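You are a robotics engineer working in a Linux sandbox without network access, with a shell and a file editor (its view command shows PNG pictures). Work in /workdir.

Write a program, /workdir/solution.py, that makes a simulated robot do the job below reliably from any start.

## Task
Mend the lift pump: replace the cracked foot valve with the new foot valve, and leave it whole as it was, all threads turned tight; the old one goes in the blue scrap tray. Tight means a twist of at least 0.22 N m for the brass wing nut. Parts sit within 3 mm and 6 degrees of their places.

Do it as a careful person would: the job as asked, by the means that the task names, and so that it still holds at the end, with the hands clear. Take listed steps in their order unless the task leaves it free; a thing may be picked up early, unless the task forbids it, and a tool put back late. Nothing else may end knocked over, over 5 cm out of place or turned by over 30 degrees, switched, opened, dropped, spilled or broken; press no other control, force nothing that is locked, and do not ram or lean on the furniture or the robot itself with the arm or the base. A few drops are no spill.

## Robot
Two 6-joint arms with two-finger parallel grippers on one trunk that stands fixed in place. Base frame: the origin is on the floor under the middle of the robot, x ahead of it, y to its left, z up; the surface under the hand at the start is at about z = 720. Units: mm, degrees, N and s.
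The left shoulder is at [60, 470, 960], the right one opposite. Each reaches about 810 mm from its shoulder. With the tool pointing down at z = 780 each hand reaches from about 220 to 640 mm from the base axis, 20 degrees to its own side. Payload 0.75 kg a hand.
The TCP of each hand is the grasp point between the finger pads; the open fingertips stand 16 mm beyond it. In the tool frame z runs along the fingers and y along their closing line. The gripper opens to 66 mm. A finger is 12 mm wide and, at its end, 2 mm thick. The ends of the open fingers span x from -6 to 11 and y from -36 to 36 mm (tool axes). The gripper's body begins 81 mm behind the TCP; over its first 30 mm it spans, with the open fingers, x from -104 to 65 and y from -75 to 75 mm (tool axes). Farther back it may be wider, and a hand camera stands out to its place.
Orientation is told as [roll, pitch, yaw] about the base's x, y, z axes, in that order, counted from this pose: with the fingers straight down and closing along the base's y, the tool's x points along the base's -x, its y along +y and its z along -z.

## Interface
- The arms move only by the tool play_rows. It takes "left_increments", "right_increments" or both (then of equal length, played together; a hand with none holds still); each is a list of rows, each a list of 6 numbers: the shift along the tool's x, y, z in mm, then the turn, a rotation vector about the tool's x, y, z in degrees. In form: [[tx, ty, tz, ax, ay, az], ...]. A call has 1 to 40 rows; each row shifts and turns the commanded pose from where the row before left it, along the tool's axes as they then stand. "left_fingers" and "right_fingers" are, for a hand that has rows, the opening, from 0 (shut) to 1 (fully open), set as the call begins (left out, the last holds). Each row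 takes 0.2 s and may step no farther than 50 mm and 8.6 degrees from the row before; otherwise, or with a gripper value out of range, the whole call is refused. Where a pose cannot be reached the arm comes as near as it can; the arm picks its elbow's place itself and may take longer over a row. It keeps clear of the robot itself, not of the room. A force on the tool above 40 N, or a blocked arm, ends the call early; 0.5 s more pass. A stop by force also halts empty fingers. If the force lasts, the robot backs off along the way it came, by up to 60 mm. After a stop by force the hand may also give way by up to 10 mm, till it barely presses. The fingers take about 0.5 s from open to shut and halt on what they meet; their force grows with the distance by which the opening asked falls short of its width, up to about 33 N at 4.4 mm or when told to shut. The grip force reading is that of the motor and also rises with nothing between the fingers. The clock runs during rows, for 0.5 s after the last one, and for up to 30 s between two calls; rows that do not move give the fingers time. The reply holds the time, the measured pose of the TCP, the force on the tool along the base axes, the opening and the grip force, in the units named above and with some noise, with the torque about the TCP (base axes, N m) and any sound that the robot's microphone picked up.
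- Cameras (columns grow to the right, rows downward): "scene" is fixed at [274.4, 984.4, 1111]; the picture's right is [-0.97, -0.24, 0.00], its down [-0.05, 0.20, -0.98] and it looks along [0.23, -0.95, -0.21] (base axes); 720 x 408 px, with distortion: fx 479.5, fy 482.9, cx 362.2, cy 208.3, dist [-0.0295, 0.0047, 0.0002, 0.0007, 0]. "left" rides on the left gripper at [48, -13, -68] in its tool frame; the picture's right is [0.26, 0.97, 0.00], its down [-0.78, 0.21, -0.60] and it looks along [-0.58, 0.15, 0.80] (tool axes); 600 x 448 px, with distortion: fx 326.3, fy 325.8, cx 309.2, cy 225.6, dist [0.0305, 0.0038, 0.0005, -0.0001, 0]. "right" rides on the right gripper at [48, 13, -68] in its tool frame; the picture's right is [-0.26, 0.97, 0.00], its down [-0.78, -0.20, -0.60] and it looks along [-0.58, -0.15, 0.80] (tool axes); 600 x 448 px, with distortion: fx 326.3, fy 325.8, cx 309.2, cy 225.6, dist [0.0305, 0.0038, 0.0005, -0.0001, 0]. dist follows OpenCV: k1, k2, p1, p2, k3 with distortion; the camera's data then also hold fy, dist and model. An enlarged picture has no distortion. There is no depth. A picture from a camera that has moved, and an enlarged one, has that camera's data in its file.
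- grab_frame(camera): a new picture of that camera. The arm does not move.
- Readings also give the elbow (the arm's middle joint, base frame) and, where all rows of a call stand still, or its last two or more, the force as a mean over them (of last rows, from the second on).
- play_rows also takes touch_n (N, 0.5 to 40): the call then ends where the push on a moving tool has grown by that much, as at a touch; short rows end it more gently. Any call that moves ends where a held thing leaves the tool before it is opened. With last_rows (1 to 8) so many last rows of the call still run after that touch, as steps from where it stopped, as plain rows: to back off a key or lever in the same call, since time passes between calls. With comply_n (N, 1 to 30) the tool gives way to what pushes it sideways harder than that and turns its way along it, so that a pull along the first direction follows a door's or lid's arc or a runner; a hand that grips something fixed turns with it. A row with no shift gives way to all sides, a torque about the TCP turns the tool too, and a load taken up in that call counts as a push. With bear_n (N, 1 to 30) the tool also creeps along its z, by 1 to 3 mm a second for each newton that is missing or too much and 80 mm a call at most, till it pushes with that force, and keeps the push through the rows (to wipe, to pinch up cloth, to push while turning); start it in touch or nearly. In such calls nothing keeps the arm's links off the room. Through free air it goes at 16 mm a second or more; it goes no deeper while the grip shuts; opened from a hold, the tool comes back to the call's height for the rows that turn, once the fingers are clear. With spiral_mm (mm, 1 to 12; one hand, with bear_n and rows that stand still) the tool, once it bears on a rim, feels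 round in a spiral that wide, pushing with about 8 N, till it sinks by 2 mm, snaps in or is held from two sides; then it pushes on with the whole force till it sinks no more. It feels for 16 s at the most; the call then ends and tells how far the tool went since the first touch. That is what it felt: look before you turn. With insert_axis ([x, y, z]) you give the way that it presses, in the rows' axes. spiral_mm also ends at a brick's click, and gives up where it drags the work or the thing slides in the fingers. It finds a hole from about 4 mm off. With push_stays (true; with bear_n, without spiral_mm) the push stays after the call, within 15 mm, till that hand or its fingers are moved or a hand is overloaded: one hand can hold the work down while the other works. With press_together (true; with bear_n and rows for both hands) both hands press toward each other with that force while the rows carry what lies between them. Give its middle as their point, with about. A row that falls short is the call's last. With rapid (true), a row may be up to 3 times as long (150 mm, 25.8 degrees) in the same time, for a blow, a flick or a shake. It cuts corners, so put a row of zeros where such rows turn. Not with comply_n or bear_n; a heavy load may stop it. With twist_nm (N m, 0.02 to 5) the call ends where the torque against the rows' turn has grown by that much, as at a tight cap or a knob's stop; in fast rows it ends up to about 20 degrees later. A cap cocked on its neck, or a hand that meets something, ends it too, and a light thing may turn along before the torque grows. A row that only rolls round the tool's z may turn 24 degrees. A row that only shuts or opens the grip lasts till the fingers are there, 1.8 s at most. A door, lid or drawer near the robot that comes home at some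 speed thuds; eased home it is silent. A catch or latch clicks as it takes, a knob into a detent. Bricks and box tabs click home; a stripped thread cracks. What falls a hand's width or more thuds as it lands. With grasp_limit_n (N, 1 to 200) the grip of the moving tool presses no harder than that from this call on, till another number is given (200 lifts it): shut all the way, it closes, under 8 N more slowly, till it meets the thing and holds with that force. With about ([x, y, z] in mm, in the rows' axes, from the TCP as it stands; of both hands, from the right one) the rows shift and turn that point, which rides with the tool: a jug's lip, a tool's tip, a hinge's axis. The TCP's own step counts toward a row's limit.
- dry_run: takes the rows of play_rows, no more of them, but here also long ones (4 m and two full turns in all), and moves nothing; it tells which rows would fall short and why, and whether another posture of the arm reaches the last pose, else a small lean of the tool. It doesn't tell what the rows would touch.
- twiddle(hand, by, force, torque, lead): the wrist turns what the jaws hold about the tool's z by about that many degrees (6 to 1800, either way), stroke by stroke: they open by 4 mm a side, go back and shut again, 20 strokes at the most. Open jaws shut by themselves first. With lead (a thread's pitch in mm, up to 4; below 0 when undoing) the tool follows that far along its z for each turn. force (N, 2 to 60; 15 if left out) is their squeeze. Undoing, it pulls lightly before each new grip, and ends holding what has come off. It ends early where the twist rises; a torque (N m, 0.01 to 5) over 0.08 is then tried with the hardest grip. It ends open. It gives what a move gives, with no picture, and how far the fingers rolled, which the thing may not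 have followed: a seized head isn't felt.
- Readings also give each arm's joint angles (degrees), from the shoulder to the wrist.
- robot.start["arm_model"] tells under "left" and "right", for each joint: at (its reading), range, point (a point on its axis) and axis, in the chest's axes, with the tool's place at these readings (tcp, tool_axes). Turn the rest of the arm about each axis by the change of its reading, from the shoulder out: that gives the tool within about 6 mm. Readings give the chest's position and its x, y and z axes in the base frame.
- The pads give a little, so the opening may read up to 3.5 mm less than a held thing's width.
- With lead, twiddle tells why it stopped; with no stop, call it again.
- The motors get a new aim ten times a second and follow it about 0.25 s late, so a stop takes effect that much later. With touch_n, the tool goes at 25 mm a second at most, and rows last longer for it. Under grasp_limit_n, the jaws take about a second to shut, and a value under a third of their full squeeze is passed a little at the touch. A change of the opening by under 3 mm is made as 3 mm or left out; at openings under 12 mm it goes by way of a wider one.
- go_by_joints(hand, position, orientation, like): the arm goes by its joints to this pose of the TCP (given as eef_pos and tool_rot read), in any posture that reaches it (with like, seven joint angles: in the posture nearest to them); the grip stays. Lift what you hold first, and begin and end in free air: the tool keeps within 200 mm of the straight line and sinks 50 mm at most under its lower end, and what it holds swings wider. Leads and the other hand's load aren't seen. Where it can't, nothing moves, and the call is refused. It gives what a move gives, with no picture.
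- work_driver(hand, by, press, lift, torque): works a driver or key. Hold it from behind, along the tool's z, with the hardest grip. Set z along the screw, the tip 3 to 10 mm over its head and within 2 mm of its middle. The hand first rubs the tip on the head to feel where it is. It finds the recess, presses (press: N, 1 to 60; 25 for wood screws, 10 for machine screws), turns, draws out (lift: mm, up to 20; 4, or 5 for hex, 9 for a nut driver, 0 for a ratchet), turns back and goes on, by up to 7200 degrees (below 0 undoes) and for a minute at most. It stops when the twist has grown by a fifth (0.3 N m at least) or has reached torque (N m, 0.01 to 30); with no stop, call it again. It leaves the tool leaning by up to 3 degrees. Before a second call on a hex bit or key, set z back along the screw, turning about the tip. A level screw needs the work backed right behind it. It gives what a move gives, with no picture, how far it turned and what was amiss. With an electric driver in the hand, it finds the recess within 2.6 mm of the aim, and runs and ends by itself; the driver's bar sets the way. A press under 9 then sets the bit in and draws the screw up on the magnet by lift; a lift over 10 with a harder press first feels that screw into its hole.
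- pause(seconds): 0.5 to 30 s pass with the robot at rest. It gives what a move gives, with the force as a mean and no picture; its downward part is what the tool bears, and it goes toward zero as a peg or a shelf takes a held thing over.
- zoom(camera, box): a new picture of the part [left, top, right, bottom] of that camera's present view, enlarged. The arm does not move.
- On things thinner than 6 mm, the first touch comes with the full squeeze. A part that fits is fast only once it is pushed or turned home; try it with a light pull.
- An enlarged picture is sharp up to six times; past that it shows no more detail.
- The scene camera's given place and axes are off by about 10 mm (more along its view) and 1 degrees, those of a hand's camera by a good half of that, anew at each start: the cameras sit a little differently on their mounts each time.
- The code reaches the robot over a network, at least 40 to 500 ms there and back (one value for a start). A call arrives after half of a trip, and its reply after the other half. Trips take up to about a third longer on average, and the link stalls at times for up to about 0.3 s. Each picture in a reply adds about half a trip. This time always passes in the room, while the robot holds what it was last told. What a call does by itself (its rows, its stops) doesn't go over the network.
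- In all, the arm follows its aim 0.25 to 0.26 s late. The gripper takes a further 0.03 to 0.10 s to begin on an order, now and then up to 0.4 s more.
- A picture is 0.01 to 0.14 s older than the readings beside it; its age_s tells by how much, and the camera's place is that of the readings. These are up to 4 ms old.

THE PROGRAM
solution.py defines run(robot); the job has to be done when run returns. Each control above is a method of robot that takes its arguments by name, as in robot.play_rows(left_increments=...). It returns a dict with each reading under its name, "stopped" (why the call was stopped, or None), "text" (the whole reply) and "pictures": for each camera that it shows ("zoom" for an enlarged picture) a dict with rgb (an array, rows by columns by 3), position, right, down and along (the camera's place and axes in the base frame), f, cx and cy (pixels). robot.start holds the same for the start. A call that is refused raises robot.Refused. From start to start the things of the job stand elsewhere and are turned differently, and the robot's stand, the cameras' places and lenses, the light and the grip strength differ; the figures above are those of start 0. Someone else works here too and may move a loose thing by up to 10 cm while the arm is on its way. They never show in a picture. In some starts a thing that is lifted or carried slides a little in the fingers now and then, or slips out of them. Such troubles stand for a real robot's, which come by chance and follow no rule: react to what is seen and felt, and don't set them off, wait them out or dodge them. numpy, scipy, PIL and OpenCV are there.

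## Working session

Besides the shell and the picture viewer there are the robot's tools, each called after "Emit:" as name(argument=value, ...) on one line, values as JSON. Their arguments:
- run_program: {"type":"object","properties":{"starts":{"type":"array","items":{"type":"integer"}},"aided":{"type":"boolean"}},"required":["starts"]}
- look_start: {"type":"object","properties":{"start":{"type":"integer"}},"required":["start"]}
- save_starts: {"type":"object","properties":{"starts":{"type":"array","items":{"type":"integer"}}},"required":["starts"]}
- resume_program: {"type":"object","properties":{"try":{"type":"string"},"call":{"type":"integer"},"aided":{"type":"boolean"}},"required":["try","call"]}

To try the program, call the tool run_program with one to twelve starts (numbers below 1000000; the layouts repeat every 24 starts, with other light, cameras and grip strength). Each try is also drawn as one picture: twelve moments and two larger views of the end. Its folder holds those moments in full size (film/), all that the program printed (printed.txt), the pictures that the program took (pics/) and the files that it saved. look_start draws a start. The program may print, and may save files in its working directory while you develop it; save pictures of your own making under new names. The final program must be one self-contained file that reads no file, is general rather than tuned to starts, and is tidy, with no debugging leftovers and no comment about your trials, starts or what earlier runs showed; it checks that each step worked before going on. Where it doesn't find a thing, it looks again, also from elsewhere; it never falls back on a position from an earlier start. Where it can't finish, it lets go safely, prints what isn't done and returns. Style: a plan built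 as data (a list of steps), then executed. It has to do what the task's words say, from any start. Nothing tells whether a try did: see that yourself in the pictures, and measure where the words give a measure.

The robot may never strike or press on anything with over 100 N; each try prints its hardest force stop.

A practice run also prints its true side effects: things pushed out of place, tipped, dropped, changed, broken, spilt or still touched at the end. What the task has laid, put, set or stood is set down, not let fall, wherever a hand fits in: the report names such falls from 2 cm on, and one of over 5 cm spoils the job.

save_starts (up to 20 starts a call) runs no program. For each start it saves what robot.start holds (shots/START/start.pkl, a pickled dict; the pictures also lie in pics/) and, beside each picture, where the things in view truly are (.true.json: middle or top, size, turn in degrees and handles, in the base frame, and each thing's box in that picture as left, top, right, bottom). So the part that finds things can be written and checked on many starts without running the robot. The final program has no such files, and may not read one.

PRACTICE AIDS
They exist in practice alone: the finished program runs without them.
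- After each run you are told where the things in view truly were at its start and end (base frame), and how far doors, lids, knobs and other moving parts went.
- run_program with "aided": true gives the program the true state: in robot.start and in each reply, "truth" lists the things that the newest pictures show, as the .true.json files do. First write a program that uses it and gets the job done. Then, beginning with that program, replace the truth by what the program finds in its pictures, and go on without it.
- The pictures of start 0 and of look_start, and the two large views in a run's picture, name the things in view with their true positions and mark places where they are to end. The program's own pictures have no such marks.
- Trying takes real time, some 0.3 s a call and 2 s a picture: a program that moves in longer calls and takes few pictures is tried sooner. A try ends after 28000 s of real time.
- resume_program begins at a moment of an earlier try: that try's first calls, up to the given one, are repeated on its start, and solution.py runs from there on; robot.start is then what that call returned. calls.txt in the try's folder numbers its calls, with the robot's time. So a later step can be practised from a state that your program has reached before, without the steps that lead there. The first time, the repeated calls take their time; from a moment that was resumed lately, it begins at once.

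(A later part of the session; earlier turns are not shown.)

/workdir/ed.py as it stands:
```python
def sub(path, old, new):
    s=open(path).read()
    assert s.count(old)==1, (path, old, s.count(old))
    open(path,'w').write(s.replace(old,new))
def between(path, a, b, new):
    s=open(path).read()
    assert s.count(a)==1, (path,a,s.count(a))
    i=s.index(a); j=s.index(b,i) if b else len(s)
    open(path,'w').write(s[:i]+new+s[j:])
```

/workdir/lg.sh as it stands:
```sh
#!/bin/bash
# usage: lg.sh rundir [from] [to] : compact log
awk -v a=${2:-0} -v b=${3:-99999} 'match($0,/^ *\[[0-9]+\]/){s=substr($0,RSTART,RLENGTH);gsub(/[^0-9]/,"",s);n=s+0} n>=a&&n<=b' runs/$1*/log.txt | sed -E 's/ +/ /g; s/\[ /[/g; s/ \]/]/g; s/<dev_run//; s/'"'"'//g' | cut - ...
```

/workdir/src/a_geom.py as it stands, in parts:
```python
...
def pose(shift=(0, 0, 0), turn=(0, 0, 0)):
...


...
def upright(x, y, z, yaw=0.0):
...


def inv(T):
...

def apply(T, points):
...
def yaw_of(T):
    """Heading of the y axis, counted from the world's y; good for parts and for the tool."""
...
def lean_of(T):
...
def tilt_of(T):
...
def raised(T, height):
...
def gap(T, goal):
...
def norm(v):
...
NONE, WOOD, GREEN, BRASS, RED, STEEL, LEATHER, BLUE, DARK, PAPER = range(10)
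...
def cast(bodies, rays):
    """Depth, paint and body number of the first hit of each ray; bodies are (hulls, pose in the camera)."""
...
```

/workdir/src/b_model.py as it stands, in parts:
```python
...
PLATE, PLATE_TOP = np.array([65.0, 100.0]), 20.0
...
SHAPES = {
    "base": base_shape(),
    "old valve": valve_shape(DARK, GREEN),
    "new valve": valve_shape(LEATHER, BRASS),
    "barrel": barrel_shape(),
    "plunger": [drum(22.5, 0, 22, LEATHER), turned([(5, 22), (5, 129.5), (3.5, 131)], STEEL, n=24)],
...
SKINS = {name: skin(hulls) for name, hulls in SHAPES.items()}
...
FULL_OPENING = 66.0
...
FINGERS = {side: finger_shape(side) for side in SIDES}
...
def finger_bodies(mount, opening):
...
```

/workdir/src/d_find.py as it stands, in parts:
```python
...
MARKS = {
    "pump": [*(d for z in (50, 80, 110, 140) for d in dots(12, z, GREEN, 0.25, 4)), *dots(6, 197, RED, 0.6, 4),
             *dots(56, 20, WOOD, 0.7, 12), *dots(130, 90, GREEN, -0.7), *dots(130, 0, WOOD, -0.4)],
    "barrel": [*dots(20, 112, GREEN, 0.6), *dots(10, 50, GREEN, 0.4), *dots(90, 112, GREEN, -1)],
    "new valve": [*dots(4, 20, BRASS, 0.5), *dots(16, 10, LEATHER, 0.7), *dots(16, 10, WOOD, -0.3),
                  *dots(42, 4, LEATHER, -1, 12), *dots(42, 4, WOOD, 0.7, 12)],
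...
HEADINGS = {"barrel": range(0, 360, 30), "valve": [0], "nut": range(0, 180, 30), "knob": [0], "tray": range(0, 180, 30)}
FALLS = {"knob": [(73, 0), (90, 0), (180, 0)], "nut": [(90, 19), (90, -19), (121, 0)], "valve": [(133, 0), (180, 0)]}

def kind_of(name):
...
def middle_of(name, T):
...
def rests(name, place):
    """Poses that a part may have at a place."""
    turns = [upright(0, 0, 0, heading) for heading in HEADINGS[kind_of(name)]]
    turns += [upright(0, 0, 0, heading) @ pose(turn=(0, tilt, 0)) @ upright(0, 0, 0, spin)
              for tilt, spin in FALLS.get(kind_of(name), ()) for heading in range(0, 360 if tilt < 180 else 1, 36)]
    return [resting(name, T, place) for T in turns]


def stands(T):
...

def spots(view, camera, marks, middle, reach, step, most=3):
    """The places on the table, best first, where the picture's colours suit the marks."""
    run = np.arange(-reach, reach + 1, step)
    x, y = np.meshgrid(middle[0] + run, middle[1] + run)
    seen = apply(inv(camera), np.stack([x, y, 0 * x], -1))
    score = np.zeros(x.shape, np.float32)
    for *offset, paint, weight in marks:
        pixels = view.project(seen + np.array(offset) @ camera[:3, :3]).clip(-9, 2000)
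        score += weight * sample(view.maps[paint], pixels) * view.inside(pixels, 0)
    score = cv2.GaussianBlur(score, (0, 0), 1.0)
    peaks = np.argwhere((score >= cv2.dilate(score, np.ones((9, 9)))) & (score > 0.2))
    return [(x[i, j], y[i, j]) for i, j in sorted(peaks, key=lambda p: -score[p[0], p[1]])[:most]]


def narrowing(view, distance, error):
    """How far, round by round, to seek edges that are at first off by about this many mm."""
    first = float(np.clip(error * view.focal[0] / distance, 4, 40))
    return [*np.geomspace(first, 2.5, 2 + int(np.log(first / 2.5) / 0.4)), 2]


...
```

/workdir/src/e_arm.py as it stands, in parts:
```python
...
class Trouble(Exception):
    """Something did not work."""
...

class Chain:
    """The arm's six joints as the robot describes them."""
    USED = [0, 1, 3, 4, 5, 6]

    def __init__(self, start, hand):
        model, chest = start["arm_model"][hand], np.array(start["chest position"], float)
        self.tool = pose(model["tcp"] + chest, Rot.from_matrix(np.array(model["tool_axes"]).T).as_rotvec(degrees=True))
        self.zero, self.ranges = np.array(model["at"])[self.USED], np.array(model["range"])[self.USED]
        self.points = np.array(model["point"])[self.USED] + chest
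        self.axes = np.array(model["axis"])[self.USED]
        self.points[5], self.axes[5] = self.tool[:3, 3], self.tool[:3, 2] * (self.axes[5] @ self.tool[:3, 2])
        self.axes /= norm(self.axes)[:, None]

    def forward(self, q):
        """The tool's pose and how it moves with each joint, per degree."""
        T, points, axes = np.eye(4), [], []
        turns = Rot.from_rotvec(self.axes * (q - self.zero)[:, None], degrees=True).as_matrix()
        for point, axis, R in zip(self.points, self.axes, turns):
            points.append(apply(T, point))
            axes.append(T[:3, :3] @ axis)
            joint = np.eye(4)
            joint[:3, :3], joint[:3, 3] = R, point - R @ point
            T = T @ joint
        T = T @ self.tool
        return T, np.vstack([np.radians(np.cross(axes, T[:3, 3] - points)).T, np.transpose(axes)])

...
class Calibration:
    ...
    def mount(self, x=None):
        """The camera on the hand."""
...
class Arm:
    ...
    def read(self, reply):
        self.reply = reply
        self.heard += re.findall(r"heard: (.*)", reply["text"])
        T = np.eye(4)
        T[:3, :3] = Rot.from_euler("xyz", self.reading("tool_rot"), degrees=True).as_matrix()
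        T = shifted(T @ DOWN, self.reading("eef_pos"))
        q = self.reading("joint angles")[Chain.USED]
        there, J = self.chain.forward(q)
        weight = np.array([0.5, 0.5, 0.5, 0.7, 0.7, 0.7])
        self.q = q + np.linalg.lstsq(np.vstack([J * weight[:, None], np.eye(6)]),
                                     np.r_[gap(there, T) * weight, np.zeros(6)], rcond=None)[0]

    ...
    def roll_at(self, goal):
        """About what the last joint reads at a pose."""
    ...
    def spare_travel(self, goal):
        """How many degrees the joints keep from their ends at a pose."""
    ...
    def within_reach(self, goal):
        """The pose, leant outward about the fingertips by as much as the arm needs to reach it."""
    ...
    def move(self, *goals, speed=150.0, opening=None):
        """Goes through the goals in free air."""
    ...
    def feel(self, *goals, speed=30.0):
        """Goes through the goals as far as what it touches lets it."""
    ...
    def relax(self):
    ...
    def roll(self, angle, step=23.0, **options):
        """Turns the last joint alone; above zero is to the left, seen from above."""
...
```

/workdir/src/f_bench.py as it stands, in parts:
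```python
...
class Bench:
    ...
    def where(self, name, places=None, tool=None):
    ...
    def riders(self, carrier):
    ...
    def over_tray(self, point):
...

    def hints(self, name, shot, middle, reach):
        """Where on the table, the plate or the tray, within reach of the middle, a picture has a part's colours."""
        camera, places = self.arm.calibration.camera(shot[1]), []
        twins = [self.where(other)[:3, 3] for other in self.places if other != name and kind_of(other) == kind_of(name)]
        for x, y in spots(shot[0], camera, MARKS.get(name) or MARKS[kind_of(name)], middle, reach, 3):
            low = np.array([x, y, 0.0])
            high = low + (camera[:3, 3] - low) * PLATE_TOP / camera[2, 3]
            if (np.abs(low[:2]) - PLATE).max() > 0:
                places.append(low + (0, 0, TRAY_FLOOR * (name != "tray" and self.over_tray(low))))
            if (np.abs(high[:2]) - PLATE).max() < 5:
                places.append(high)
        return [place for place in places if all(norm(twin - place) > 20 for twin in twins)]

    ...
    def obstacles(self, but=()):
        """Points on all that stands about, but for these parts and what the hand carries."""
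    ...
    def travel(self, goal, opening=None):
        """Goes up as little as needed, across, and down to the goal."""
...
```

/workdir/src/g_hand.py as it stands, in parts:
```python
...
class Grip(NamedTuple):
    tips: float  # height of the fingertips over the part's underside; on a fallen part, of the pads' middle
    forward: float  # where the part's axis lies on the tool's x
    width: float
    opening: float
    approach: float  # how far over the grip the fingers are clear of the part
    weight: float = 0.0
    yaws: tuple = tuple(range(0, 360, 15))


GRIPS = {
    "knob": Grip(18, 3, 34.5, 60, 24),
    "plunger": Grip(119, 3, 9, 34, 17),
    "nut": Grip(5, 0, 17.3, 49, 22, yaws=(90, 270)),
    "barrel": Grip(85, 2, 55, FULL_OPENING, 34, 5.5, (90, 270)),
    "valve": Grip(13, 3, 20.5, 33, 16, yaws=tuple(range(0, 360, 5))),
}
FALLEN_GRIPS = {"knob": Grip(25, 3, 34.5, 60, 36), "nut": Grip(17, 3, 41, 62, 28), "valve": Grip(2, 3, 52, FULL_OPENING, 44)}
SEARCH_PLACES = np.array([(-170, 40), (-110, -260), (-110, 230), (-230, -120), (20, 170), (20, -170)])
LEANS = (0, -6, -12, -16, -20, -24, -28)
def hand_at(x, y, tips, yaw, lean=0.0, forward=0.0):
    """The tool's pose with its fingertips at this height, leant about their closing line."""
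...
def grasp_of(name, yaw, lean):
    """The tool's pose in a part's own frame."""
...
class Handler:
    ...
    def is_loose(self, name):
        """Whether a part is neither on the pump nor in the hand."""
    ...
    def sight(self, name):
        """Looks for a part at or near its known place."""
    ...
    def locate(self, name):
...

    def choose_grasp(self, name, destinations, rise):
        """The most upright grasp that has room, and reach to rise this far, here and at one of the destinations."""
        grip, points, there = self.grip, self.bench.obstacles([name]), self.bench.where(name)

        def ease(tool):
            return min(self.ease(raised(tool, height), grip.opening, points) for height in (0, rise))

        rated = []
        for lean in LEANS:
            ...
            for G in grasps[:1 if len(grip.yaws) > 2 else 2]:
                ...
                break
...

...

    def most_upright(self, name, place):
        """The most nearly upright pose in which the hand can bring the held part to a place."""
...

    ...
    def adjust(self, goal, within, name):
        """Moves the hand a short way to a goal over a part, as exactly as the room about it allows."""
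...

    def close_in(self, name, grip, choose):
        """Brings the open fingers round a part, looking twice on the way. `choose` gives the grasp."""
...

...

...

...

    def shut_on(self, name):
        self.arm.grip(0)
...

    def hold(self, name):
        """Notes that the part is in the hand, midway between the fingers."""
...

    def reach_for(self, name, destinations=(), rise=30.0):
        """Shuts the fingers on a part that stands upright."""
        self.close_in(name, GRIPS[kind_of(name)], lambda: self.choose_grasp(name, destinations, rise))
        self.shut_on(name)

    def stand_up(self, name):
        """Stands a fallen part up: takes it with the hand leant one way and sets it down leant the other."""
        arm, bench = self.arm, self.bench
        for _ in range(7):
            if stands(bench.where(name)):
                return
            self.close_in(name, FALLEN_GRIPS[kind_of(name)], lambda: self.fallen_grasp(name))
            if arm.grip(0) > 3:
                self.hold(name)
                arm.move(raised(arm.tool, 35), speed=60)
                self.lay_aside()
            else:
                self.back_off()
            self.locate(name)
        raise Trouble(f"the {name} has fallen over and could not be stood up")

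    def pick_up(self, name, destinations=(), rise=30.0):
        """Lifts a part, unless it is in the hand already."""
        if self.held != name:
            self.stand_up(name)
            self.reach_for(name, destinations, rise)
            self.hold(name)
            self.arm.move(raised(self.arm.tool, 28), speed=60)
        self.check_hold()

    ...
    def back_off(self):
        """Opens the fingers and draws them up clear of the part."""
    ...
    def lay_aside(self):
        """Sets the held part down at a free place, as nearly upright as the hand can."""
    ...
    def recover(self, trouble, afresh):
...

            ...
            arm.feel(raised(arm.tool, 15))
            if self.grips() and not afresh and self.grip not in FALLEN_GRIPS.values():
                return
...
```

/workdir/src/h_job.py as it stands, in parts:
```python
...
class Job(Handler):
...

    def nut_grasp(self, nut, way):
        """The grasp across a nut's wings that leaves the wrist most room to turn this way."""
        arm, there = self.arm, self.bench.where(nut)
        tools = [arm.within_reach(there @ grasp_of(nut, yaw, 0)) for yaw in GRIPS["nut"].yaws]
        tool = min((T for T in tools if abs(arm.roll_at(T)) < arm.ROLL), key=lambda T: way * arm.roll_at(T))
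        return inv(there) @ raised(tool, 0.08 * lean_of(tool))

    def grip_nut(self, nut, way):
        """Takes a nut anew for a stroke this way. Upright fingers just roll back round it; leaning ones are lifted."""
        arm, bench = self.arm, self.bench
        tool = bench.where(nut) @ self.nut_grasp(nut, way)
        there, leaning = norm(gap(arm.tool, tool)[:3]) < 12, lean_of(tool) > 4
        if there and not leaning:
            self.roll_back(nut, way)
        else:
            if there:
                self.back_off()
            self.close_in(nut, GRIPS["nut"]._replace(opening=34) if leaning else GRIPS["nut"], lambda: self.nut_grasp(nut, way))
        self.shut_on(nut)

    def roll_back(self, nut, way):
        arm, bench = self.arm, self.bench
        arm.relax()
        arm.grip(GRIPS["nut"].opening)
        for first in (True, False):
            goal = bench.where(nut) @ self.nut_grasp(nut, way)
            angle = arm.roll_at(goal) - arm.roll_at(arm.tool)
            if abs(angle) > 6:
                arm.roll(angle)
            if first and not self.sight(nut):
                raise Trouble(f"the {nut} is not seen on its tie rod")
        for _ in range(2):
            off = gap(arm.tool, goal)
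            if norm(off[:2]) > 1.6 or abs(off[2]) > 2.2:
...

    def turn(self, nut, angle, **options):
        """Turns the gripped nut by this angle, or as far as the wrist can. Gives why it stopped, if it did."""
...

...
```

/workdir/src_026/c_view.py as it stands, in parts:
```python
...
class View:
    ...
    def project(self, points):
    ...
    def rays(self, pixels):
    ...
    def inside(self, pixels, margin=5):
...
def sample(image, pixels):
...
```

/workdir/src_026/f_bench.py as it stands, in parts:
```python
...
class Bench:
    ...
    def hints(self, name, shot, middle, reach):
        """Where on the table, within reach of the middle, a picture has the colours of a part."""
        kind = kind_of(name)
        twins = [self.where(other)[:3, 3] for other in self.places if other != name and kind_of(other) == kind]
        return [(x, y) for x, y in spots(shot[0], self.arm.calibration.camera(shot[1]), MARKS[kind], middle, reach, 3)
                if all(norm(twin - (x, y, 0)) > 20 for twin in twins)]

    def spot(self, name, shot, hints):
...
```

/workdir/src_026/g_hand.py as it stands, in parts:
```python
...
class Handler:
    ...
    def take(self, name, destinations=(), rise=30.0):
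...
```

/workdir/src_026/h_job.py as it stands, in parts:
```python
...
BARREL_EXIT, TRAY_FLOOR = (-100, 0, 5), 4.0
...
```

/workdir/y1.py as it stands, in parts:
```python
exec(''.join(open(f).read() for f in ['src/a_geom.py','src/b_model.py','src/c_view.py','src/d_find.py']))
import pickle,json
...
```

```bash
cd /workdir; W=210 ./lg.sh 028_start7 | awk '/===== 5/{p=1} p' | grep -v "^ *File\|^Traceback\|^ *\^\|^ *raise\|^$\|truth" | head -40
```

```text
===== 5 unscrew the left wing nut real 208
[56] t=136 move<travel<close_in tips [-1.29 -6.74 219.31] yaw 76 q6 1 lean 12.0 lag [0.12 -1.41 -0.36 -0.39 -0.38 -0.21] F [0 1 -5] Tz -0.08 w 34.0
[57] t=144 move<travel<close_in tips [-1.67 54.26 209.13] yaw -91 q6 167 lean 20.6 lag [0.15 -0.17 0.47 -0.22 -0.95 0.31] F [-11 -8 -2] Tz 0.11 w 34.0
[58] LOOK sight<locate<is_still_there<close_in<grip_nut [left nut, head, barrel, base] cam [1.03 -0.68 -0.69 -0.13 -0.19 -0.12] {left nut: (68, 62), head: (103, 97), barrel: (23, 19), base: (132, 124)} 0.2s
 left nut [-0.08 52.08 151.98 0.89] tilt 0 [0.02 0.02]
[59] t=148 settle<adjust<close_in tips [0.55 52.18 185.86] yaw -90 q6 166 lean 18.8 lag [0.24 -1.17 1.41 0.23 -1.27 -0.45] F [0 0 0] Tz -0.06 w 34.0
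[60] t=150 settle<adjust<close_in tips [-0.25 52.12 170.61] yaw -90 q6 166 lean 18.1 lag [0.28 -1.71 0.7 0.03 -0.43 -0.2] F [7 5 -2] Tz -0.09 w 34.0
[61] t=153 settle<adjust<close_in tips [-2.25 51.68 178.29] yaw -90 q6 166 lean 18.0 lag [0.14 -1.91 1.23 -0.1 -1.17 -0.41] F [7 4 -2] Tz -0.08 w 34.0
[62] LOOK sight<locate<is_still_there<close_in<grip_nut [left nut, head, barrel, base] cam [0.09 -0.21 -0.16 0.01 -0.02 0.01] {left nut: (88, 79), head: (125, 115), barrel: (18, 15), base: (126, 117)} 0.2s
 left nut [-0.1 52.03 152.01 0.81] tilt 0 [-0.01 0.]
[63] t=157 settle<adjust<close_in tips [1.13 53.38 179.61] yaw -90 q6 166 lean 18.2 lag [0.16 -2.23 1.87 0.17 -1.26 -0.48] F [17 10 1] Tz -0.05 w 34.0
[64] t=160 settle<adjust<close_in tips [-0.17 51.72 178.57] yaw -90 q6 166 lean 18.1 lag [0.17 -1.78 0.84 0.11 -0.59 -0.63] F [20 12 0] Tz -0.07 w 34.0
[65] t=162 feel<close_in<grip_nut tips [-1.17 51.48 157.61] yaw -89 q6 165 lean 16.9 lag [0.19 -0.12 0.51 -0.21 -0.57 -0.1] F [-7 -4 1] Tz -0.08 w 34.0
[66] t=164 grip<shut_on<grip_nut<unscrew tips [0.56 51.39 157.64] yaw -89 q6 165 lean 17.0 lag [0.31 -0.12 0.5 -0.11 -0.48 -0.08] F [-10 -6 0] Tz -0.04 w 18.1
[67] t=165 roll<turn<unscrew<take_off tips [0.51 51.22 157.47] yaw -94 q6 170 lean 16.8 lag [0.3 -0.41 1.08 -0.12 -1. 0.63] F [-15 -10 0] Tz 0.24 w 18.0
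[68] t=166 bear<relax<back_off<grip_nut tips [0.5 51.2 157.3] yaw -94 q6 170 lean 16.8 lag [-0.16 -1.04 0.3 -0.02 -0.34 -0.5] F [16 10 3] Tz 0.05 w 17.8
[69] t=169 grip<back_off<grip_nut<unscrew tips [0.35 51.25 157.4] yaw -94 q6 170 lean 16.8 lag [-0.15 -1.06 0.36 -0.09 -0.38 -0.49] F [2 2 0] Tz 0.04 w 33.9
[70] t=171 move<back_off<grip_nut tips [-0.58 50.64 191.06] yaw -94 q6 170 lean 18.7 lag [-0.16 -1.74 0.8 -0.23 -0.38 -0.32] F [19 13 2] Tz -0.08 w 33.9
[71] t=173 move<travel<close_in tips [1.42 53.37 206.83] yaw -85 q6 161 lean 20.3 lag [0.29 -1.97 0.73 -0.22 -0.98 -0.28] F [2 0 -4] Tz -0.05 w 33.9
[72] LOOK sight<locate<is_still_there<close_in<grip_nut [left nut, head, base] cam [0.14 0.03 0.1 -0.07 -0.01 -0.01] {left nut: (67, 63), head: (117, 108), barrel: (13, 10), base: (138, 132)} 0.3s
 left nut [-0.06 52.08 152.02 0.37] tilt 0 [-0.01 0.01]
[73] t=177 settle<adjust<close_in tips [0.07 50.71 177.47] yaw -90 q6 167 lean 18.3 lag [0.21 -1.53 0.37 -0.21 -0.28 0.19] F [19 12 0] Tz 0.08 w 33.9
[74] t=180 settle<adjust<close_in tips [0.81 51.92 180.] yaw -91 q6 167 lean 18.6 lag [0.26 -1.41 0.31 -0.14 -0.23 0.1] F [19 12 0] Tz 0.07 w 33.9
[75] LOOK sight<locate<is_still_there<close_in<grip_nut [left nut, head, base] cam [-0.02 0.04 -0.1 0.07 -0.02 -0.02] {left nut: (86, 81), head: (133, 116), barrel: (15, 12), base: (114, 103)} 0.3s
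 left nut [-0.08 52.06 151.99 0.02] tilt 0 [-0.09 -0.01]
[76] t=183 feel<close_in<grip_nut tips [0.42 55.64 161.03] yaw -91 q6 168 lean 17.5 lag [0.21 -0.78 1.45 -0.08 -1.11 0.29] F [-16 -11 -2] Tz 0.08 w 33.9
[77] t=184 grip<shut_on<grip_nut<unscrew tips [0.37 56.87 161.28] yaw -91 q6 168 lean 17.8 lag [0.18 -0.77 1.41 -0.07 -0.74 0.2] F [-6 -4 0] Tz 0.04 w 16.5
[78] t=186 roll<turn<unscrew<take_off tips [0.85 58.46 162.11] yaw -94 q6 171 lean 18.2 lag [0.2 -1.06 2.06 -0.07 -0.8 0.32] F [-13 -10 0] Tz 0.12 w 14.8
[79] t=187 bear<relax<back_off<grip_nut tips [0.75 63.09 164.91] yaw -94 q6 171 lean 18.8 lag [-0.17 -1.89 2.52 -0.03 -0.93 -0.19] F [6 5 -1] Tz 0.11 w 5.0
[80] t=189 grip<back_off<grip_nut<unscrew tips [-0.14 60.18 164.15] yaw -94 q6 171 lean 17.9 lag [-0.19 -1.92 2.62 -0.05 -1.86 -0.21] F [-11 -7 -2] Tz -0.05 w 33.6
[81] t=191 move<back_off<grip_nut tips [-0.1 62.32 202.79] yaw -94 q6 171 lean 21.7 lag [-0.03 -1.95 1.17 -0.27 -0.84 0.26] F [11 8 -1] Tz -0.02 w 33.6
[82] t=193 move<travel<close_in tips [1.61 51.46 205.06] yaw -88 q6 163 lean 19.7 lag [-0.2 -1.95 0.98 -0.07 -1.06 -0.23] F [-2 0 -5] Tz -0.1 w 33.6
[83] LOOK sight<locate<is_still_there<close_in<grip_nut [left nut, head, base] cam [0.07 -0.03 0.08 -0.04 -0. 0.] {left nut: (73, 67), head: (111, 102), barrel: (15, 12), base: (128, 124)} 0.3s
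 left nut [-0.12 52.12 151.94 -0.23] tilt 0 [-0.04 0.02]
[84] t=197 settle<adjust<close_in tips [-1.15 54.55 186.36] yaw -91 q6 168 lean 19.2 lag [0.18 -1.66 2.14 -0.1 -1.46 0.07] F [6 4 2] Tz 0.09 w 33.6
[85] t=200 settle<adjust<close_in tips [0.01 51.1 173.68] yaw -91 q6 168 lean 18.1 lag [0.27 -1.75 1.16 -0.21 -0.86 0.15] F [18 11 1] Tz 0.09 w 33.6
[86] t=202 settle<adjust<close_in tips [-0.23 52.87 177.25] yaw -91 q6 168 lean 18.6 lag [0.21 -1.85 1.1 -0.1 -0.57 -0.04] F [19 12 0] Tz -0.11 w 33.6
[87] LOOK sight<locate<is_still_there<close_in<grip_nut [left nut, head, barrel, base] cam [-0.06 -0.09 -0.08 0.06 0.02 0.] {left nut: (84, 76), head: (126, 113), barrel: (18, 15), base: (119, 110)} 0.2s
 left nut [-0.03 52. 151.97 0.46] tilt 0 [-0.02 -0.02]
[88] t=206 settle<adjust<close_in tips [-0.43 52.27 179.77] yaw -90 q6 166 lean 17.9 lag [0.3 -2.05 1.67 -0.51 -1.08 0.57] F [14 8 0] Tz 0.11 w 33.6
```

```bash
cd /workdir && for s in 16 20 21; do echo "#### $s"; W=150 ./lg.sh 028_start$s | awk '/===== . drop/{p=1} p' | grep -A2 "=====\|LOOK spot.*\[\(new\|left\)\|STOOD\|grip<stand_up\|TROUBLE" | grep "=====\|^ new valve\|^ left nut\|truth\|grip<stand_up\|TROUBLE" | grep -v "dev drop\|cracked" | sed 's/lag.*Tz//; s/ tilt \([0-9]*\) \[.*/ tilt \1/; s/truth .* \(valve\|nut\)/T/' | awk '{printf "%s%s", (/^=====|grip<|TROUBLE/?"\n":" |"), $0}' | cut -c1-420; echo; done
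```

```text
#### 16

===== 3 drop new valve -110 16 62 22 real 51 | new valve [-105.52 163.34 0. 0.75] tilt 0 | T [-104. 163.] z [0. 23.] yaw 113.0 tilt 0 | new valve [-105.68 163.4 0. 0.07] tilt 0 | T [-104. 163.] z [0. 23.] yaw 113.0 tilt 0 | new valve [-104.95 19.98 0. -141.01] tilt 0 | T [-104. 20.] z [0. 23.] yaw -27.0 tilt 0 | new valve [-105. 19.95 0. -141.85] tilt 0 | T [-104. 20.] z [0. 23.] yaw -27.0 tilt 0 | T [-104. 20.] z [0
===== 4 drop new valve -57 -119 190 0 real 108 | new valve [-105.61 20.17 0. -140.59] tilt 0 | T [-104. 20.] z [0. 23.] yaw -27.0 tilt 0 | new valve [-105.83 20.09 0. -141.36] tilt 0 | T [-104. 20.] z [0. 23.] yaw -27.0 tilt 0 | new valve [-62.55 -137.22 0. -159.87] tilt 0 | T [-62. -137.] z [0. 23.] yaw -72.0 tilt 0 | new valve [-62.61 -137.24 0. -159.6] tilt 0 | T [-62. -137.] z [0. 23.] yaw -72.0 tilt 0 | T [-62. 
===== 5 drop new valve -150 97 133 -20 real 155 | new valve [-62.71 -137.6 0. -160.99] tilt 0 | T [-62. -137.] z [0. 23.] yaw -72.0 tilt 0 | new valve [-63. -137.65 0. -160.93] tilt 0 | T [-62. -137.] z [0. 23.] yaw -72.0 tilt 0 | new valve [-150.01 91.15 0. -119.82] tilt 0 | T [-149. 91.] z [0. 23.] yaw -30.0 tilt 0 | new valve [-150.01 91.17 0. -118.61] tilt 0 | T [-149. 91.] z [0. 23.] yaw -30.0 tilt 0 | T [-149. 
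===== 6 drop new valve -110 -25 122 -6 real 195 | new valve [-150.48 91.19 0. -119.53] tilt 0 | T [-149. 91.] z [0. 23.] yaw -30.0 tilt 0 | new valve [-150.57 91.27 0. -119.32] tilt 0 | T [-149. 91.] z [0. 23.] yaw -30.0 tilt 0 | new valve [-110.59 -27.56 0. -80.92] tilt 0 | T [-110. -27.] z [0. 23.] yaw 9.0 tilt 0 | new valve [-110.59 -27.58 0. -81.4] tilt 0 | T [-110. -27.] z [0. 23.] yaw 9.0 tilt 0 | T [-110. -27.
===== 7 drop new valve -37 -98 190 0 real 225 | new valve [-110.83 -27.18 0. -81.36] tilt 0 | T [-110. -27.] z [0. 23.] yaw 9.0 tilt 0 | new valve [-111.09 -26.88 0. -80.86] tilt 0 | T [-110. -27.] z [0. 23.] yaw 9.0 tilt 0 | new valve [-19.91 -171.42 22.7 166.12] tilt 131 | T [-28. -168.] z [-19. 49.] yaw -175.0 tilt 131 | new valve [-19.91 -171.42 22.69 167.32] tilt 131 | T [-28. -168.] z [-19. 49.] yaw -175.0 tilt
[116] t=211 grip<stand_up<park<step tips [-12.19 -172.15 17.05] yaw -10 q6 127 lean 43.2  -0.07 w  | new valve [-61.93 229.05 0. 0.23] tilt 0 | T [-60. 229.] z [0. 23.] yaw 179.0 tilt 0 | T [-60. 229.] z [0. 23.] yaw 179.0 tilt 0
===== 8 drop new valve -150 35 148 -21 real 313 | new valve [-60.86 229.38 0. -0.74] tilt 0 | T [-60. 229.] z [0. 23.] yaw 179.0 tilt 0 | new valve [-60.99 229.42 0. -0.67] tilt 0 | T [-60. 229.] z [0. 23.] yaw 179.0 tilt 0 | new valve [-146.41 34.9 0. -40.02] tilt 0 | T [-145. 35.] z [0. 23.] yaw 139.0 tilt 0 | new valve [-146.45 34.94 0. -40.45] tilt 0 | T [-145. 35.] z [0. 23.] yaw 139.0 tilt 0 | T [-145. 35.] z [
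===== 9 drop new valve -110 114 101 -27 real 348 | new valve [-146.45 34.84 0. -40.58] tilt 0 | T [-145. 35.] z [0. 23.] yaw 139.0 tilt 0 | new valve [-146.68 34.73 0. -40.09] tilt 0 | T [-145. 35.] z [0. 23.] yaw 139.0 tilt 0 | new valve [-100.3 108.57 0. -0.45] tilt 0 | T [-100. 108.] z [0. 23.] yaw 160.0 tilt 0 | new valve [-100.31 108.6 0. -1.05] tilt 0 | T [-100. 108.] z [0. 23.] yaw 160.0 tilt 0 | T [-100. 108.
===== 10 drop new valve -22 111 190 0 real 395 | new valve [-100.68 108.74 0. -1.15] tilt 0 | T [-100. 108.] z [0. 23.] yaw 160.0 tilt 0 | new valve [-101.03 108.71 0. 1.22] tilt 0 | T [-100. 108.] z [0. 23.] yaw 160.0 tilt 0 | new valve [-22.88 263.71 0. -0.04] tilt 0 | T [-22. 263.] z [0. 23.] yaw 170.0 tilt 0 | new valve [-22.81 263.94 0. -0.5] tilt 0 | T [-22. 263.] z [0. 23.] yaw 170.0 tilt 0 | T [-22. 263.] z [

#### 20

===== 6 drop left nut -110 -53 68 -24 real 423 | left nut [-55.37 -181.41 0. 20.04] tilt 0 | T [-55. -181.] z [0. 25.] yaw 20.0 tilt 0 | left nut [-55.3 -181.85 0. 20.06] tilt 0 | T [-55. -181.] z [0. 25.] yaw 20.0 tilt 0 | left nut [-77.39 -39.85 9.45 -27.46] tilt 90 | T [-75. -54.] z [0. 25.] yaw -11.0 tilt 180 | left nut [-67.35 -65.22 9.44 133.91] tilt 90 | T [-75. -54.] z [0. 25.] yaw -11.0 tilt 180 | left nut [
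TROUBLE 6 Trouble(the left nut does not lie as it seemed to) | job.park(name);log(STOOD,name);truth_now(job,[kind_of(name)]) | left nut [63.14 2.76 20. 99.4] tilt 0 | T [-75. -54.] z [0. 25.] yaw -11.0 tilt 180 | T [0. -52.] z [152. 177.] yaw 0.0 tilt 0
===== 7 drop left nut -18 -100 190 0 real 828
TROUBLE 7 Trouble(the hand has no room at the left nut)
TROUBLE 7 Trouble(the hand has no room at the left nut)
TROUBLE 7 Trouble(the hand has no room at the left nut)
TROUBLE 7 Trouble(the hand has no room at the left nut)
TROUBLE 7 Trouble(the hand has no room at the left nut)
TROUBLE 7 Trouble(the hand has no room at the left nut)

#### 21

===== 6 drop left nut -110 67 168 -5 real 416 | left nut [-36.85 173.2 0. 66.31] tilt 0 | T [-36. 172.] z [0. 25.] yaw 66.0 tilt 0 | left nut [-36.56 173.41 0. 66.25] tilt 0 | T [-36. 172.] z [0. 25.] yaw 66.0 tilt 0 | left nut [-96.14 127.78 14.77 12.72] tilt 121 | T [-84. 130.] z [-6. 23.] yaw -167.0 tilt 120 | left nut [-96.01 127.72 14.77 12.64] tilt 121 | T [-84. 130.] z [-6. 23.] yaw -167.0 tilt 120 | left nut 
[184] t=314 grip<stand_up<park<step tips [-81.97 133.38 2.44] yaw 133 q6 143 lean 2.3  -0.03 w 15.2 | left nut [-47.45 232.22 9.36 30.74] tilt 89 | T [-37. 236.] z [-7. 25.] yaw -149.0 tilt 90 | left nut [-48.92 230.67 9.28 31.98] tilt 90 | T [-37. 236.] z [-7. 25.] yaw -149.0 tilt 90 | left nut [-49.1 230.39 9.25 31.03] tilt 90 | T [-37. 236.] z [-7. 25.] yaw -149.0 tilt 90
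[201] t=362 grip<stand_up<park<step tips [-39.95 235.16 7.12] yaw -149 q6 -161 lean 28.9  -0.04 w  | left nut [-56.28 224.31 -0.21 126.78] tilt 0 | T [-54. 223.] z [0. 25.] yaw 127.0 tilt 0 | T [-54. 223.] z [0. 25.] yaw 127.0 tilt 0 | T [0. -52.] z [152. 177.] yaw 0.0 tilt 0
===== 7 drop left nut -3 112 190 0 real 561 | left nut [-54.64 224.64 -0.21 126.56] tilt 0 | T [-54. 223.] z [0. 25.] yaw 127.0 tilt 0 | left nut [-54.91 224.51 -0.21 126.54] tilt 0 | T [-54. 223.] z [0. 25.] yaw 127.0 tilt 0 | left nut [160.22 197.92 9.45 147.89] tilt 90 | T [148. 202.] z [0. 25.] yaw -59.0 tilt 180 | left nut [155.35 197.23 0.01 0.5] tilt 0 | T [148. 202.] z [0. 25.] yaw -59.0 tilt 180 | T [148. 20
===== 8 drop left nut -150 40 84 -19 real 649
TROUBLE 8 Trouble(the hand has no room at the left nut)
TROUBLE 8 Trouble(the hand has no room at the left nut)
TROUBLE 8 Trouble(the hand has no room at the left nut)
TROUBLE 8 Trouble(the hand has no room at the left nut)
TROUBLE 8 Trouble(the hand has no room at the left nut)
TROUBLE 8 Trouble(the hand has no room at the left nut)
```

```bash
cd /workdir && python - <<'E'
from ed import *
f='src/e_arm.py'
between(f,'class Chain','    def forward','''class Chain:
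    """The arm's six joints as the robot describes them; the last counts to the left, seen from over the tool."""
    USED = [0, 1, 3, 4, 5, 6]

    def __init__(self, start, hand):
        model, chest = start["arm_model"][hand], np.array(start["chest position"], float)
        self.tool = pose(model["tcp"] + chest, Rot.from_matrix(np.array(model["tool_axes"]).T).as_rotvec(degrees=True))
        self.points, self.axes = np.array(model["point"])[self.USED] + chest, np.array(model["axis"])[self.USED]
        self.signs = np.r_[np.ones(5), -np.sign(self.axes[5] @ self.tool[:3, 2])]
        self.zero, self.ranges = np.array(model["at"])[self.USED] * self.signs, np.array(model["range"])[self.USED]
        self.points[5], self.axes[5] = self.tool[:3, 3], -self.tool[:3, 2]
        self.axes /= norm(self.axes)[:, None]

''')
sub(f,'[Chain.USED]\n','[Chain.USED] * self.chain.signs\n')
f='src/d_find.py'
sub(f,'"nut": [(90, 19), (90, -19), (121, 0)], "valve": [(133, 0), (180, 0)]}','"valve": [(133, 0), (180, 0)],\n         "nut": [(90, 19), (90, -19), (121, 0), (180, 0)]}')
between(f,'    turns = [upright','    return [resting','''    kind = kind_of(name)
    turns = [upright(0, 0, 0, heading) @ pose(turn=(0, tilt, 0)) @ upright(0, 0, 0, spin)
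             for tilt, spin in [(0, 0), *FALLS.get(kind, ())]
             for heading in (range(0, 360, 36) if tilt % 180 else HEADINGS[kind])]
''')
between(f,'def spots(','def narrowing','''def spots(view, camera, marks, middle, reach, step, shown=1.0):
    """The three places on the table, best first, where the colours of the shown pixels suit the marks."""
    run = np.arange(-reach, reach + 1, step)
    x, y = np.meshgrid(middle[0] + run, middle[1] + run)
    seen = apply(inv(camera), np.stack([x, y, 0 * x], -1))
    score, maps = np.zeros(x.shape, np.float32), view.maps * shown
    for *offset, paint, weight in marks:
        pixels = view.project(seen + np.array(offset) @ camera[:3, :3]).clip(-9, 2000)
        score += weight * sample(maps[paint], pixels) * view.inside(pixels, 0)
    score = cv2.GaussianBlur(score, (0, 0), 1.0)
    peaks = np.argwhere((score >= cv2.dilate(score, np.ones((9, 9)))) & (score > 0.2))
    return [(x[i, j], y[i, j]) for i, j in sorted(peaks, key=lambda p: -score[p[0], p[1]])[:3]]


''')
f='src/f_bench.py'
between(f,'    def hints','    def spot','''    def unexplained(self, name, shot):
        """Which pixels show neither the fingers nor a known thing other than this part, the plate or the tray."""
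        (view, q), calibration = shot, self.arm.calibration
        from_world = inv(calibration.camera(q))
        bodies = [(SHAPES[other], from_world @ self.where(other)) for other in self.places
                  if other != name and other not in self.riders(name)]
        grid = np.stack(np.meshgrid(*(np.arange(1.5, n, 4) for n in view.size)), -1)
        paint = cast(bodies + finger_bodies(calibration.mount(), self.arm.opening), view.rays(grid.reshape(-1, 2)))[1]
        free = np.isin(paint, (NONE, WOOD, PAPER, BLUE)).reshape(grid.shape[:2]).astype(np.float32)
        return cv2.resize(cv2.erode(free, np.ones((3, 3))), view.rgb.shape[1::-1])

    def hints(self, name, shot, middle, reach):
        """Where on the table, the plate or the tray, within reach of the middle, a picture has a part's colours."""
        camera, marks, places = self.arm.calibration.camera(shot[1]), MARKS.get(name) or MARKS[kind_of(name)], []
        for x, y in spots(shot[0], camera, marks, middle, reach, 3, self.unexplained(name, shot)):
            low = np.array([x, y, 0.0])
            high = low + (camera[:3, 3] - low) * PLATE_TOP / camera[2, 3]
            if (np.abs(low[:2]) - PLATE).max() > 0:
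                places.append(low + (0, 0, TRAY_FLOOR * (name != "tray" and self.over_tray(low))))
            if (np.abs(high[:2]) - PLATE).max() < 5:
                places.append(high)
        return places

''')
f='src/g_hand.py'
sub(f,'''    tips: float  # height of the fingertips over the part's underside; on a fallen part, of the pads' middle
''','''    tips: float  # height of the fingertips over the part's underside
''')
between(f,'FALLEN_GRIPS =','SEARCH_PLACES','''# For a part that lies anyhow: the height on its axis at which it is widest, and how far off the fingers are clear of it.
WAISTS = {"knob": (25, 36), "nut": (17, 28), "valve": (2, 44)}
''')
between(f,'    def choose_grasp','    def most_upright','''    def upright_grasp(self, name, destinations=(), rise=30.0):
        """The most upright grasp that has room, and reach to rise this far, here and at one of the destinations."""
        grip, points, there = GRIPS[kind_of(name)], self.bench.obstacles([name]), self.bench.where(name)

        def ease(tool):
            return min(self.ease(raised(tool, height), grip.opening, points) for height in (0, rise))

        rated = []
        for lean in LEANS:
            grasps = sorted((grasp_of(name, yaw, lean) for yaw in grip.yaws), key=lambda G: -ease(there @ G))
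            for G in grasps[:1 if len(grip.yaws) > 2 else 2]:
                both = min(ease(there @ G), max(max(ease(T @ G) for T in destinations or [there]), -4))
                rated.append((min(both, 8) + 0.02 * both - 0.12 * abs(lean), ease(there @ G), G))
            if max(entry[0] for entry in rated) > 5:
                break
        _, room, grasp = max(rated, key=lambda entry: entry[0])
        if room < (1 if self.is_loose(name) and kind_of(name) in WAISTS else -6):
            raise Cramped(f"the hand has no room at the {name}")
        return grip, grasp

    def most_promising(self, rated, what):
        """Of (rating, tool pose, thing), the thing with the best rating whose pose the joints can take."""
        for rating, tool, thing in sorted(rated, key=lambda entry: -entry[0]):
            if rating > -25 and self.arm.spare_travel(tool) > 6:
                return thing
        raise Trouble(f"the hand has no room to {what}")

    def rough_grasp(self, name):
        """Any grasp that has room; best, on a fallen part, is one across its axis and leant the way it has fallen."""
        (waist, approach), points, there = WAISTS[kind_of(name)], self.bench.obstacles([name]), self.bench.where(name)
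        body, tilt, rated = apply(there, SKINS[name]), tilt_of(there), []
        heading = np.degrees(np.arctan2(there[1, 2], there[0, 2])) if 25 < tilt < 155 else yaw_of(there)
        for turn in range(0, 360, 30):
            across = turn % 180 == 0 and not stands(there)
            point = apply(there, (0, 0, waist)) if across else middle_of(name, there)
            for lean in range(-42, 43, 7):
                tool = hand_at(*point, heading + turn, lean, 3) @ pose((0, 0, 8))
                tool = raised(tool, max(0, body[:, 2].min() - 1 - apply(tool, FINGERS[1][0].points)[:, 2].min()))
                local = apply(inv(tool), body)
                opening = min(FULL_OPENING, 2 * np.abs(local[np.abs(local[:, 0] - 3) < 14, 1]).max() + 16)
                ease = min(self.ease(tool @ pose((0, 0, -back)), opening, points) for back in (0, approach + 25))
                gain = -50 - abs(lean) / 4 if not across else abs(lean) if tilt > 155 else lean * np.cos(np.radians(turn))
                rating = min(3 * ease, 12 + 0.1 * ease) + 0.2 * min(gain, max(tilt - 55, 0))
                rated.append((rating, tool, (Grip(waist, 3, np.nan, opening, approach), inv(there) @ tool)))
        return self.most_promising(rated, f"take the {name}")

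''')
between(f,'    def close_in','    def shut_on','''    def touch_up(self, goal):
        """Makes good what the joints' friction has left of a way to a goal."""
        for _ in range(2):
            off = gap(self.arm.tool, goal)
            if norm(off[:2]) > 1.6 or abs(off[2]) > 2.2:
                self.arm.feel(goal)

    def close_in(self, name, choose):
        """Brings the open fingers round a part, looking twice on the way. `choose` gives the grip and the grasp."""
        arm, bench = self.arm, self.bench
        stood = stands(bench.where(name))

        def hover(height):
            tool = bench.where(name) @ grasp
            return raised(tool, height) if kind_of(name) in GRIPS and grip.width > 0 else tool @ pose((0, 0, -height))

        def is_still_there(within):
            before = hover(0)
            self.locate(name)
            if stands(bench.where(name)) != stood:
                raise Trouble(f"the {name} does not lie as it seemed to")
            off = gap(before, hover(0))
            return norm(off[:3]) < within and norm(off[3:]) < 20 and norm(gap(arm.tool, before)[:3]) < grip.approach + 45

        for _ in range(6):
            grip, grasp = choose()
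            self.grip = grip
            bench.travel(hover(grip.approach + 25), grip.opening)
            if is_still_there(20):
                self.adjust(hover(grip.approach), 1.5, name)
                if is_still_there(5):
                    self.adjust(hover(grip.approach), 1.2, name)
                    arm.feel(hover(0), speed=40)
                    return self.touch_up(hover(0))
        raise Trouble(f"the hand could not be lined up with the {name}")

'''.replace('kind_of(name) in GRIPS and grip.width > 0','grip in GRIPS.values() or not self.is_loose(name)'))
between(f,'    def reach_for','    def pick_up','''    def reach_for(self, name, destinations=(), rise=30.0):
        """Shuts the fingers on a part that stands upright."""
        self.close_in(name, lambda: self.upright_grasp(name, destinations, rise))
        self.shut_on(name)

    def is_handy(self, name):
        """Whether a part stands upright where the hand has room for it."""
        try:
            return stands(self.bench.where(name)) and bool(self.upright_grasp(name))
        except Cramped:
            return False

    def make_handy(self, name):
        """Brings a loose part into the open and stands it up: it is taken leaning one way and set down leaning the other."""
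        for _ in range(7):
            if kind_of(name) not in WAISTS or not self.is_loose(name) or self.is_handy(name):
                return
            self.close_in(name, lambda: self.rough_grasp(name))
            if self.arm.grip(0) > 3:
                self.hold(name)
                self.arm.move(raised(self.arm.tool, 35), speed=60)
                self.lay_aside()
            else:
                self.back_off()
            self.locate(name)
        raise Trouble(f"the {name} could not be stood up in the open")

''')
s=open(f).read().replace('self.stand_up(name)','self.make_handy(name)').replace(' and self.grip not in FALLEN_GRIPS.values()','');open(f,'w').write(s)
sub('src/e_arm.py','''class Chain:''','''class Cramped(Trouble):
    """The hand has no room for its usual grasp."""


class Chain:''')
f='src/h_job.py'
between(f,'    def nut_grasp','    def turn(','''    def nut_grasp(self, nut, way):
        """The grasp across a nut's wings that leaves the wrist most room to turn this way, leant if it is far off."""
        arm, there, grip = self.arm, self.bench.where(nut), GRIPS["nut"]
        tools = [arm.within_reach(there @ grasp_of(nut, yaw, 0)) for yaw in grip.yaws]
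        tool = min((T for T in tools if abs(arm.roll_at(T)) < arm.ROLL), key=lambda T: way * arm.roll_at(T))
        return grip._replace(opening=34) if lean_of(tool) > 4 else grip, inv(there) @ raised(tool, 0.05 * lean_of(tool))

    def grip_nut(self, nut, way):
        """Takes a nut anew for a stroke this way. Upright fingers just roll back round it; leaning ones are lifted."""
        grip, grasp = self.nut_grasp(nut, way)
        at_nut = norm(gap(self.arm.tool, self.bench.where(nut) @ grasp)[:3]) < 12
        if at_nut and grip == GRIPS["nut"]:
            self.roll_back(nut, way)
        else:
            if at_nut:
                self.back_off()
            self.close_in(nut, lambda: self.nut_grasp(nut, way))
        self.shut_on(nut)

    def roll_back(self, nut, way):
        arm, bench = self.arm, self.bench
        arm.relax()
        arm.grip(GRIPS["nut"].opening)
        for first in (True, False):
            goal = bench.where(nut) @ self.nut_grasp(nut, way)[1]
            angle = arm.roll_at(goal) - arm.roll_at(arm.tool)
            if abs(angle) > 6:
                arm.roll(angle)
            if first and not self.sight(nut):
                raise Trouble(f"the {nut} is not seen on its tie rod")
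        self.touch_up(goal)

''')
E
grep -n "FALLEN_GRIPS\|choose_grasp\|fallen_grasp" src/*.py; W=230 ./lg.sh 028_start31 | awk '/===== 3/{p=1} /===== 5/{p=0} p' | grep -v "^ *File\|^Traceback\|^ *\^\|^ *raise\|^$" | sed 's/lag \[[^]]*\]//; s/cam \[[^]]*\]//' | cut -c1-170 | tail -52
```

```text
 truth pump plunger [0. 1.41] z [117. 249.] yaw 0.0 tilt 1
[41] t=90 settle<adjust<close_in tips [-1.94 2.06 251.87] yaw 75 q6 1 lean 12.0  F [20 10 5] Tz 0.09 w 34.3
[42] t=93 settle<adjust<close_in tips [-0.27 3.25 256.62] yaw 75 q6 1 lean 12.8  F [19 11 4] Tz 0.08 w 34.3
[43] LOOK sight<locate<is_still_there<close_in<reach_for [plunger, head, base]  {plunger: (68, 41), head: (128, 119), barrel: (2, 1), base: (57, 55)} 0.9s
 plunger [-0.33 0.16 120.09 -0.] tilt 0 [-0.3 0.15]
 truth pump plunger [0. 1.41] z [117. 249.] yaw 0.0 tilt 1
[44] t=95 feel<close_in<reach_for tips [-0.77 3.1 242.84] yaw 75 q6 1 lean 12.2  F [1 1 3] Tz 0.13 w 34.3
[45] t=97 grip<shut_on<reach_for<lower_plunger tips [-0.77 3.09 242.35] yaw 75 q6 1 lean 12.2  F [-4 -3 2] Tz 0.08 w 9.2
[46] t=101 feel<lower_plunger tips [-0.35 2.5 192.94] yaw 75 q6 1 lean 13.0  F [0 0 14] Tz 0.05 w 9.2
[47] t=102 bear<lower_plunger tips [-0.96 0.39 190.26] yaw 76 q6 1 lean 12.4  F [7 6 10] Tz 0.01 w 9.2
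[48] t=104 bear<lower_plunger tips [-1.04 -1.31 187.66] yaw 76 q6 1 lean 12.1  F [0 0 9] Tz 0.08 w 9.2
[49] t=105 bear<lower_plunger tips [-0.74 -2.03 184.34] yaw 76 q6 1 lean 12.1  F [6 3 13] Tz 0.02 w 9.2
[50] t=106 bear<lower_plunger tips [-1.61 -5.36 177.01] yaw 76 q6 1 lean 11.2  F [12 6 18] Tz -0.06 w 9.2
 [51] play_rows: stopped in row 3 (right hand): the held thing left the tool; the commanded pose is now the measured one
TROUBLE 4 Slip(a part slipped out of the fingers)
 step(job,*things);break
 ~~~~^^^^^^^^^^^^^
 arm.bear(-force)
 ~~~~~~~~^^^^^^^^
 return self.play([*np.linspace(self.aim, aim, rows + 1)[1:], aim])
 ~~~~~~~~~^^^^^^^^^^^^^^^^^^^^^^^^^^^^^^^^^^^^^^^^^^^^^^^^^^
 s=_play(a,aims,opening,**o);T=a.tool;who=<.join(f.name for f in traceback.extract_stack()[-5:-1][::-1] if f.name not in(follow,play,run,attempt,<module>))
<run_path>.Slip: a part slipped out of the fingers
CKPT fail4_0 call 51
[53] t=109 bear<relax<back_off<recover tips [-2.33 -14.66 165.23] yaw 76 q6 1 lean 9.5  F [15 9 0] Tz 0.06 w 0.0
[54] t=111 grip<back_off<recover tips [-2.11 -13.68 165.66] yaw 76 q6 1 lean 9.7  F [8 4 1] Tz 0.03 w 34.0
[55] t=113 move<back_off<recover tips [-0.81 -15.18 201.19] yaw 76 q6 1 lean 10.6  F [4 4 -3] Tz -0.07 w 34.0
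[56] t=115 move<travel<close_in tips [-0.6 -16.43 292.29] yaw 76 q6 0 lean 12.2  F [-5 -4 -4] Tz -0.01 w 34.0
[57] t=117 move<travel<close_in tips [1.48 5.08 287.09] yaw 75 q6 1 lean 16.9  F [7 4 4] Tz 0.04 w 34.0
[58] LOOK sight<locate<is_still_there<close_in<reach_for [plunger, head, base]  {plunger: (23, 23), head: (77, 74), barrel: (0, 0), base: (50, 49)} 0.6s
 plunger [-0.09 0.08 59.53 -0.] tilt 0 [-0.05 0.04]
 truth pump plunger [0. 0.] z [59. 190.] yaw -1.0 tilt 0
[59] t=120 move<travel<close_in tips [-0.36 -2.02 214.76] yaw 75 q6 1 lean 7.8  F [-16 -9 -4] Tz -0.05 w 34.0
[60] LOOK sight<locate<is_still_there<close_in<reach_for [plunger, head, barrel, base]  {plunger: (26, 26), head: (138, 128), barrel: (38, 35), base: (82, 82)} 0.2s
 plunger [-0.14 0.09 59.37 -0.] tilt 0 [-0.08 0.04]
 truth pump plunger [0. 0.] z [59. 190.] yaw -1.0 tilt 0
[61] t=124 settle<adjust<close_in tips [-1.42 3.6 196.21] yaw 75 q6 1 lean 7.8  F [11 7 -1] Tz 0.13 w 34.0
[62] t=126 settle<adjust<close_in tips [0.91 3.33 195.22] yaw 75 q6 1 lean 7.4  F [19 11 2] Tz 0.07 w 34.0
[63] LOOK sight<locate<is_still_there<close_in<reach_for [plunger, head, barrel, base]  {plunger: (30, 26), head: (146, 134), barrel: (35, 35), base: (77, 74)} 1.5s
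 plunger [-0.05 -0.07 58.74 -0.] tilt 0 [-0.08 0.01]
 truth pump plunger [0. 0.] z [59. 190.] yaw -1.0 tilt 0
[64] t=129 feel<close_in<reach_for tips [0.69 3.49 179.93] yaw 75 q6 1 lean 6.4  F [3 0 4] Tz 0.09 w 34.0
[65] t=131 grip<shut_on<reach_for<lower_plunger tips [0.61 2.79 178.86] yaw 75 q6 1 lean 6.0  F [-11 -7 0] Tz 0.08 w 9.2
[66] t=132 feel<lower_plunger tips [0.59 2.72 178.82] yaw 75 q6 1 lean 5.8  F [-12 -8 3] Tz 0.08 w 9.2
[67] t=133 bear<lower_plunger tips [0.51 1.98 178.6] yaw 75 q6 1 lean 5.6  F [1 1 9] Tz -0.02 w 9.2
[68] t=134 bear<relax<back_off<lower_plunger tips [0.54 1.78 178.76] yaw 75 q6 1 lean 5.2  F [-18 -10 -8] Tz -0.03 w 9.2
[69] t=136 grip<back_off<lower_plunger tips [0. 2.04 178.75] yaw 75 q6 1 lean 5.3  F [7 4 2] Tz -0.03 w 34.3
[70] t=138 move<back_off<lower_plunger tips [0.23 1.77 208.39] yaw 75 q6 1 lean 7.6  F [1 1 -5] Tz -0.02 w 34.3
[71] LOOK sight<lower_plunger<run [plunger, head, barrel, base]  {plunger: (24, 23), head: (148, 140), barrel: (34, 34), base: (83, 79)} 1.4s
 plunger [0.13 -0.21 58.61 -0.] tilt 0 [0.04 -0.08]
 truth pump plunger [0.71 -0.71] z [59. 190.] yaw -1.0 tilt 0
CKPT 5 call 71
```

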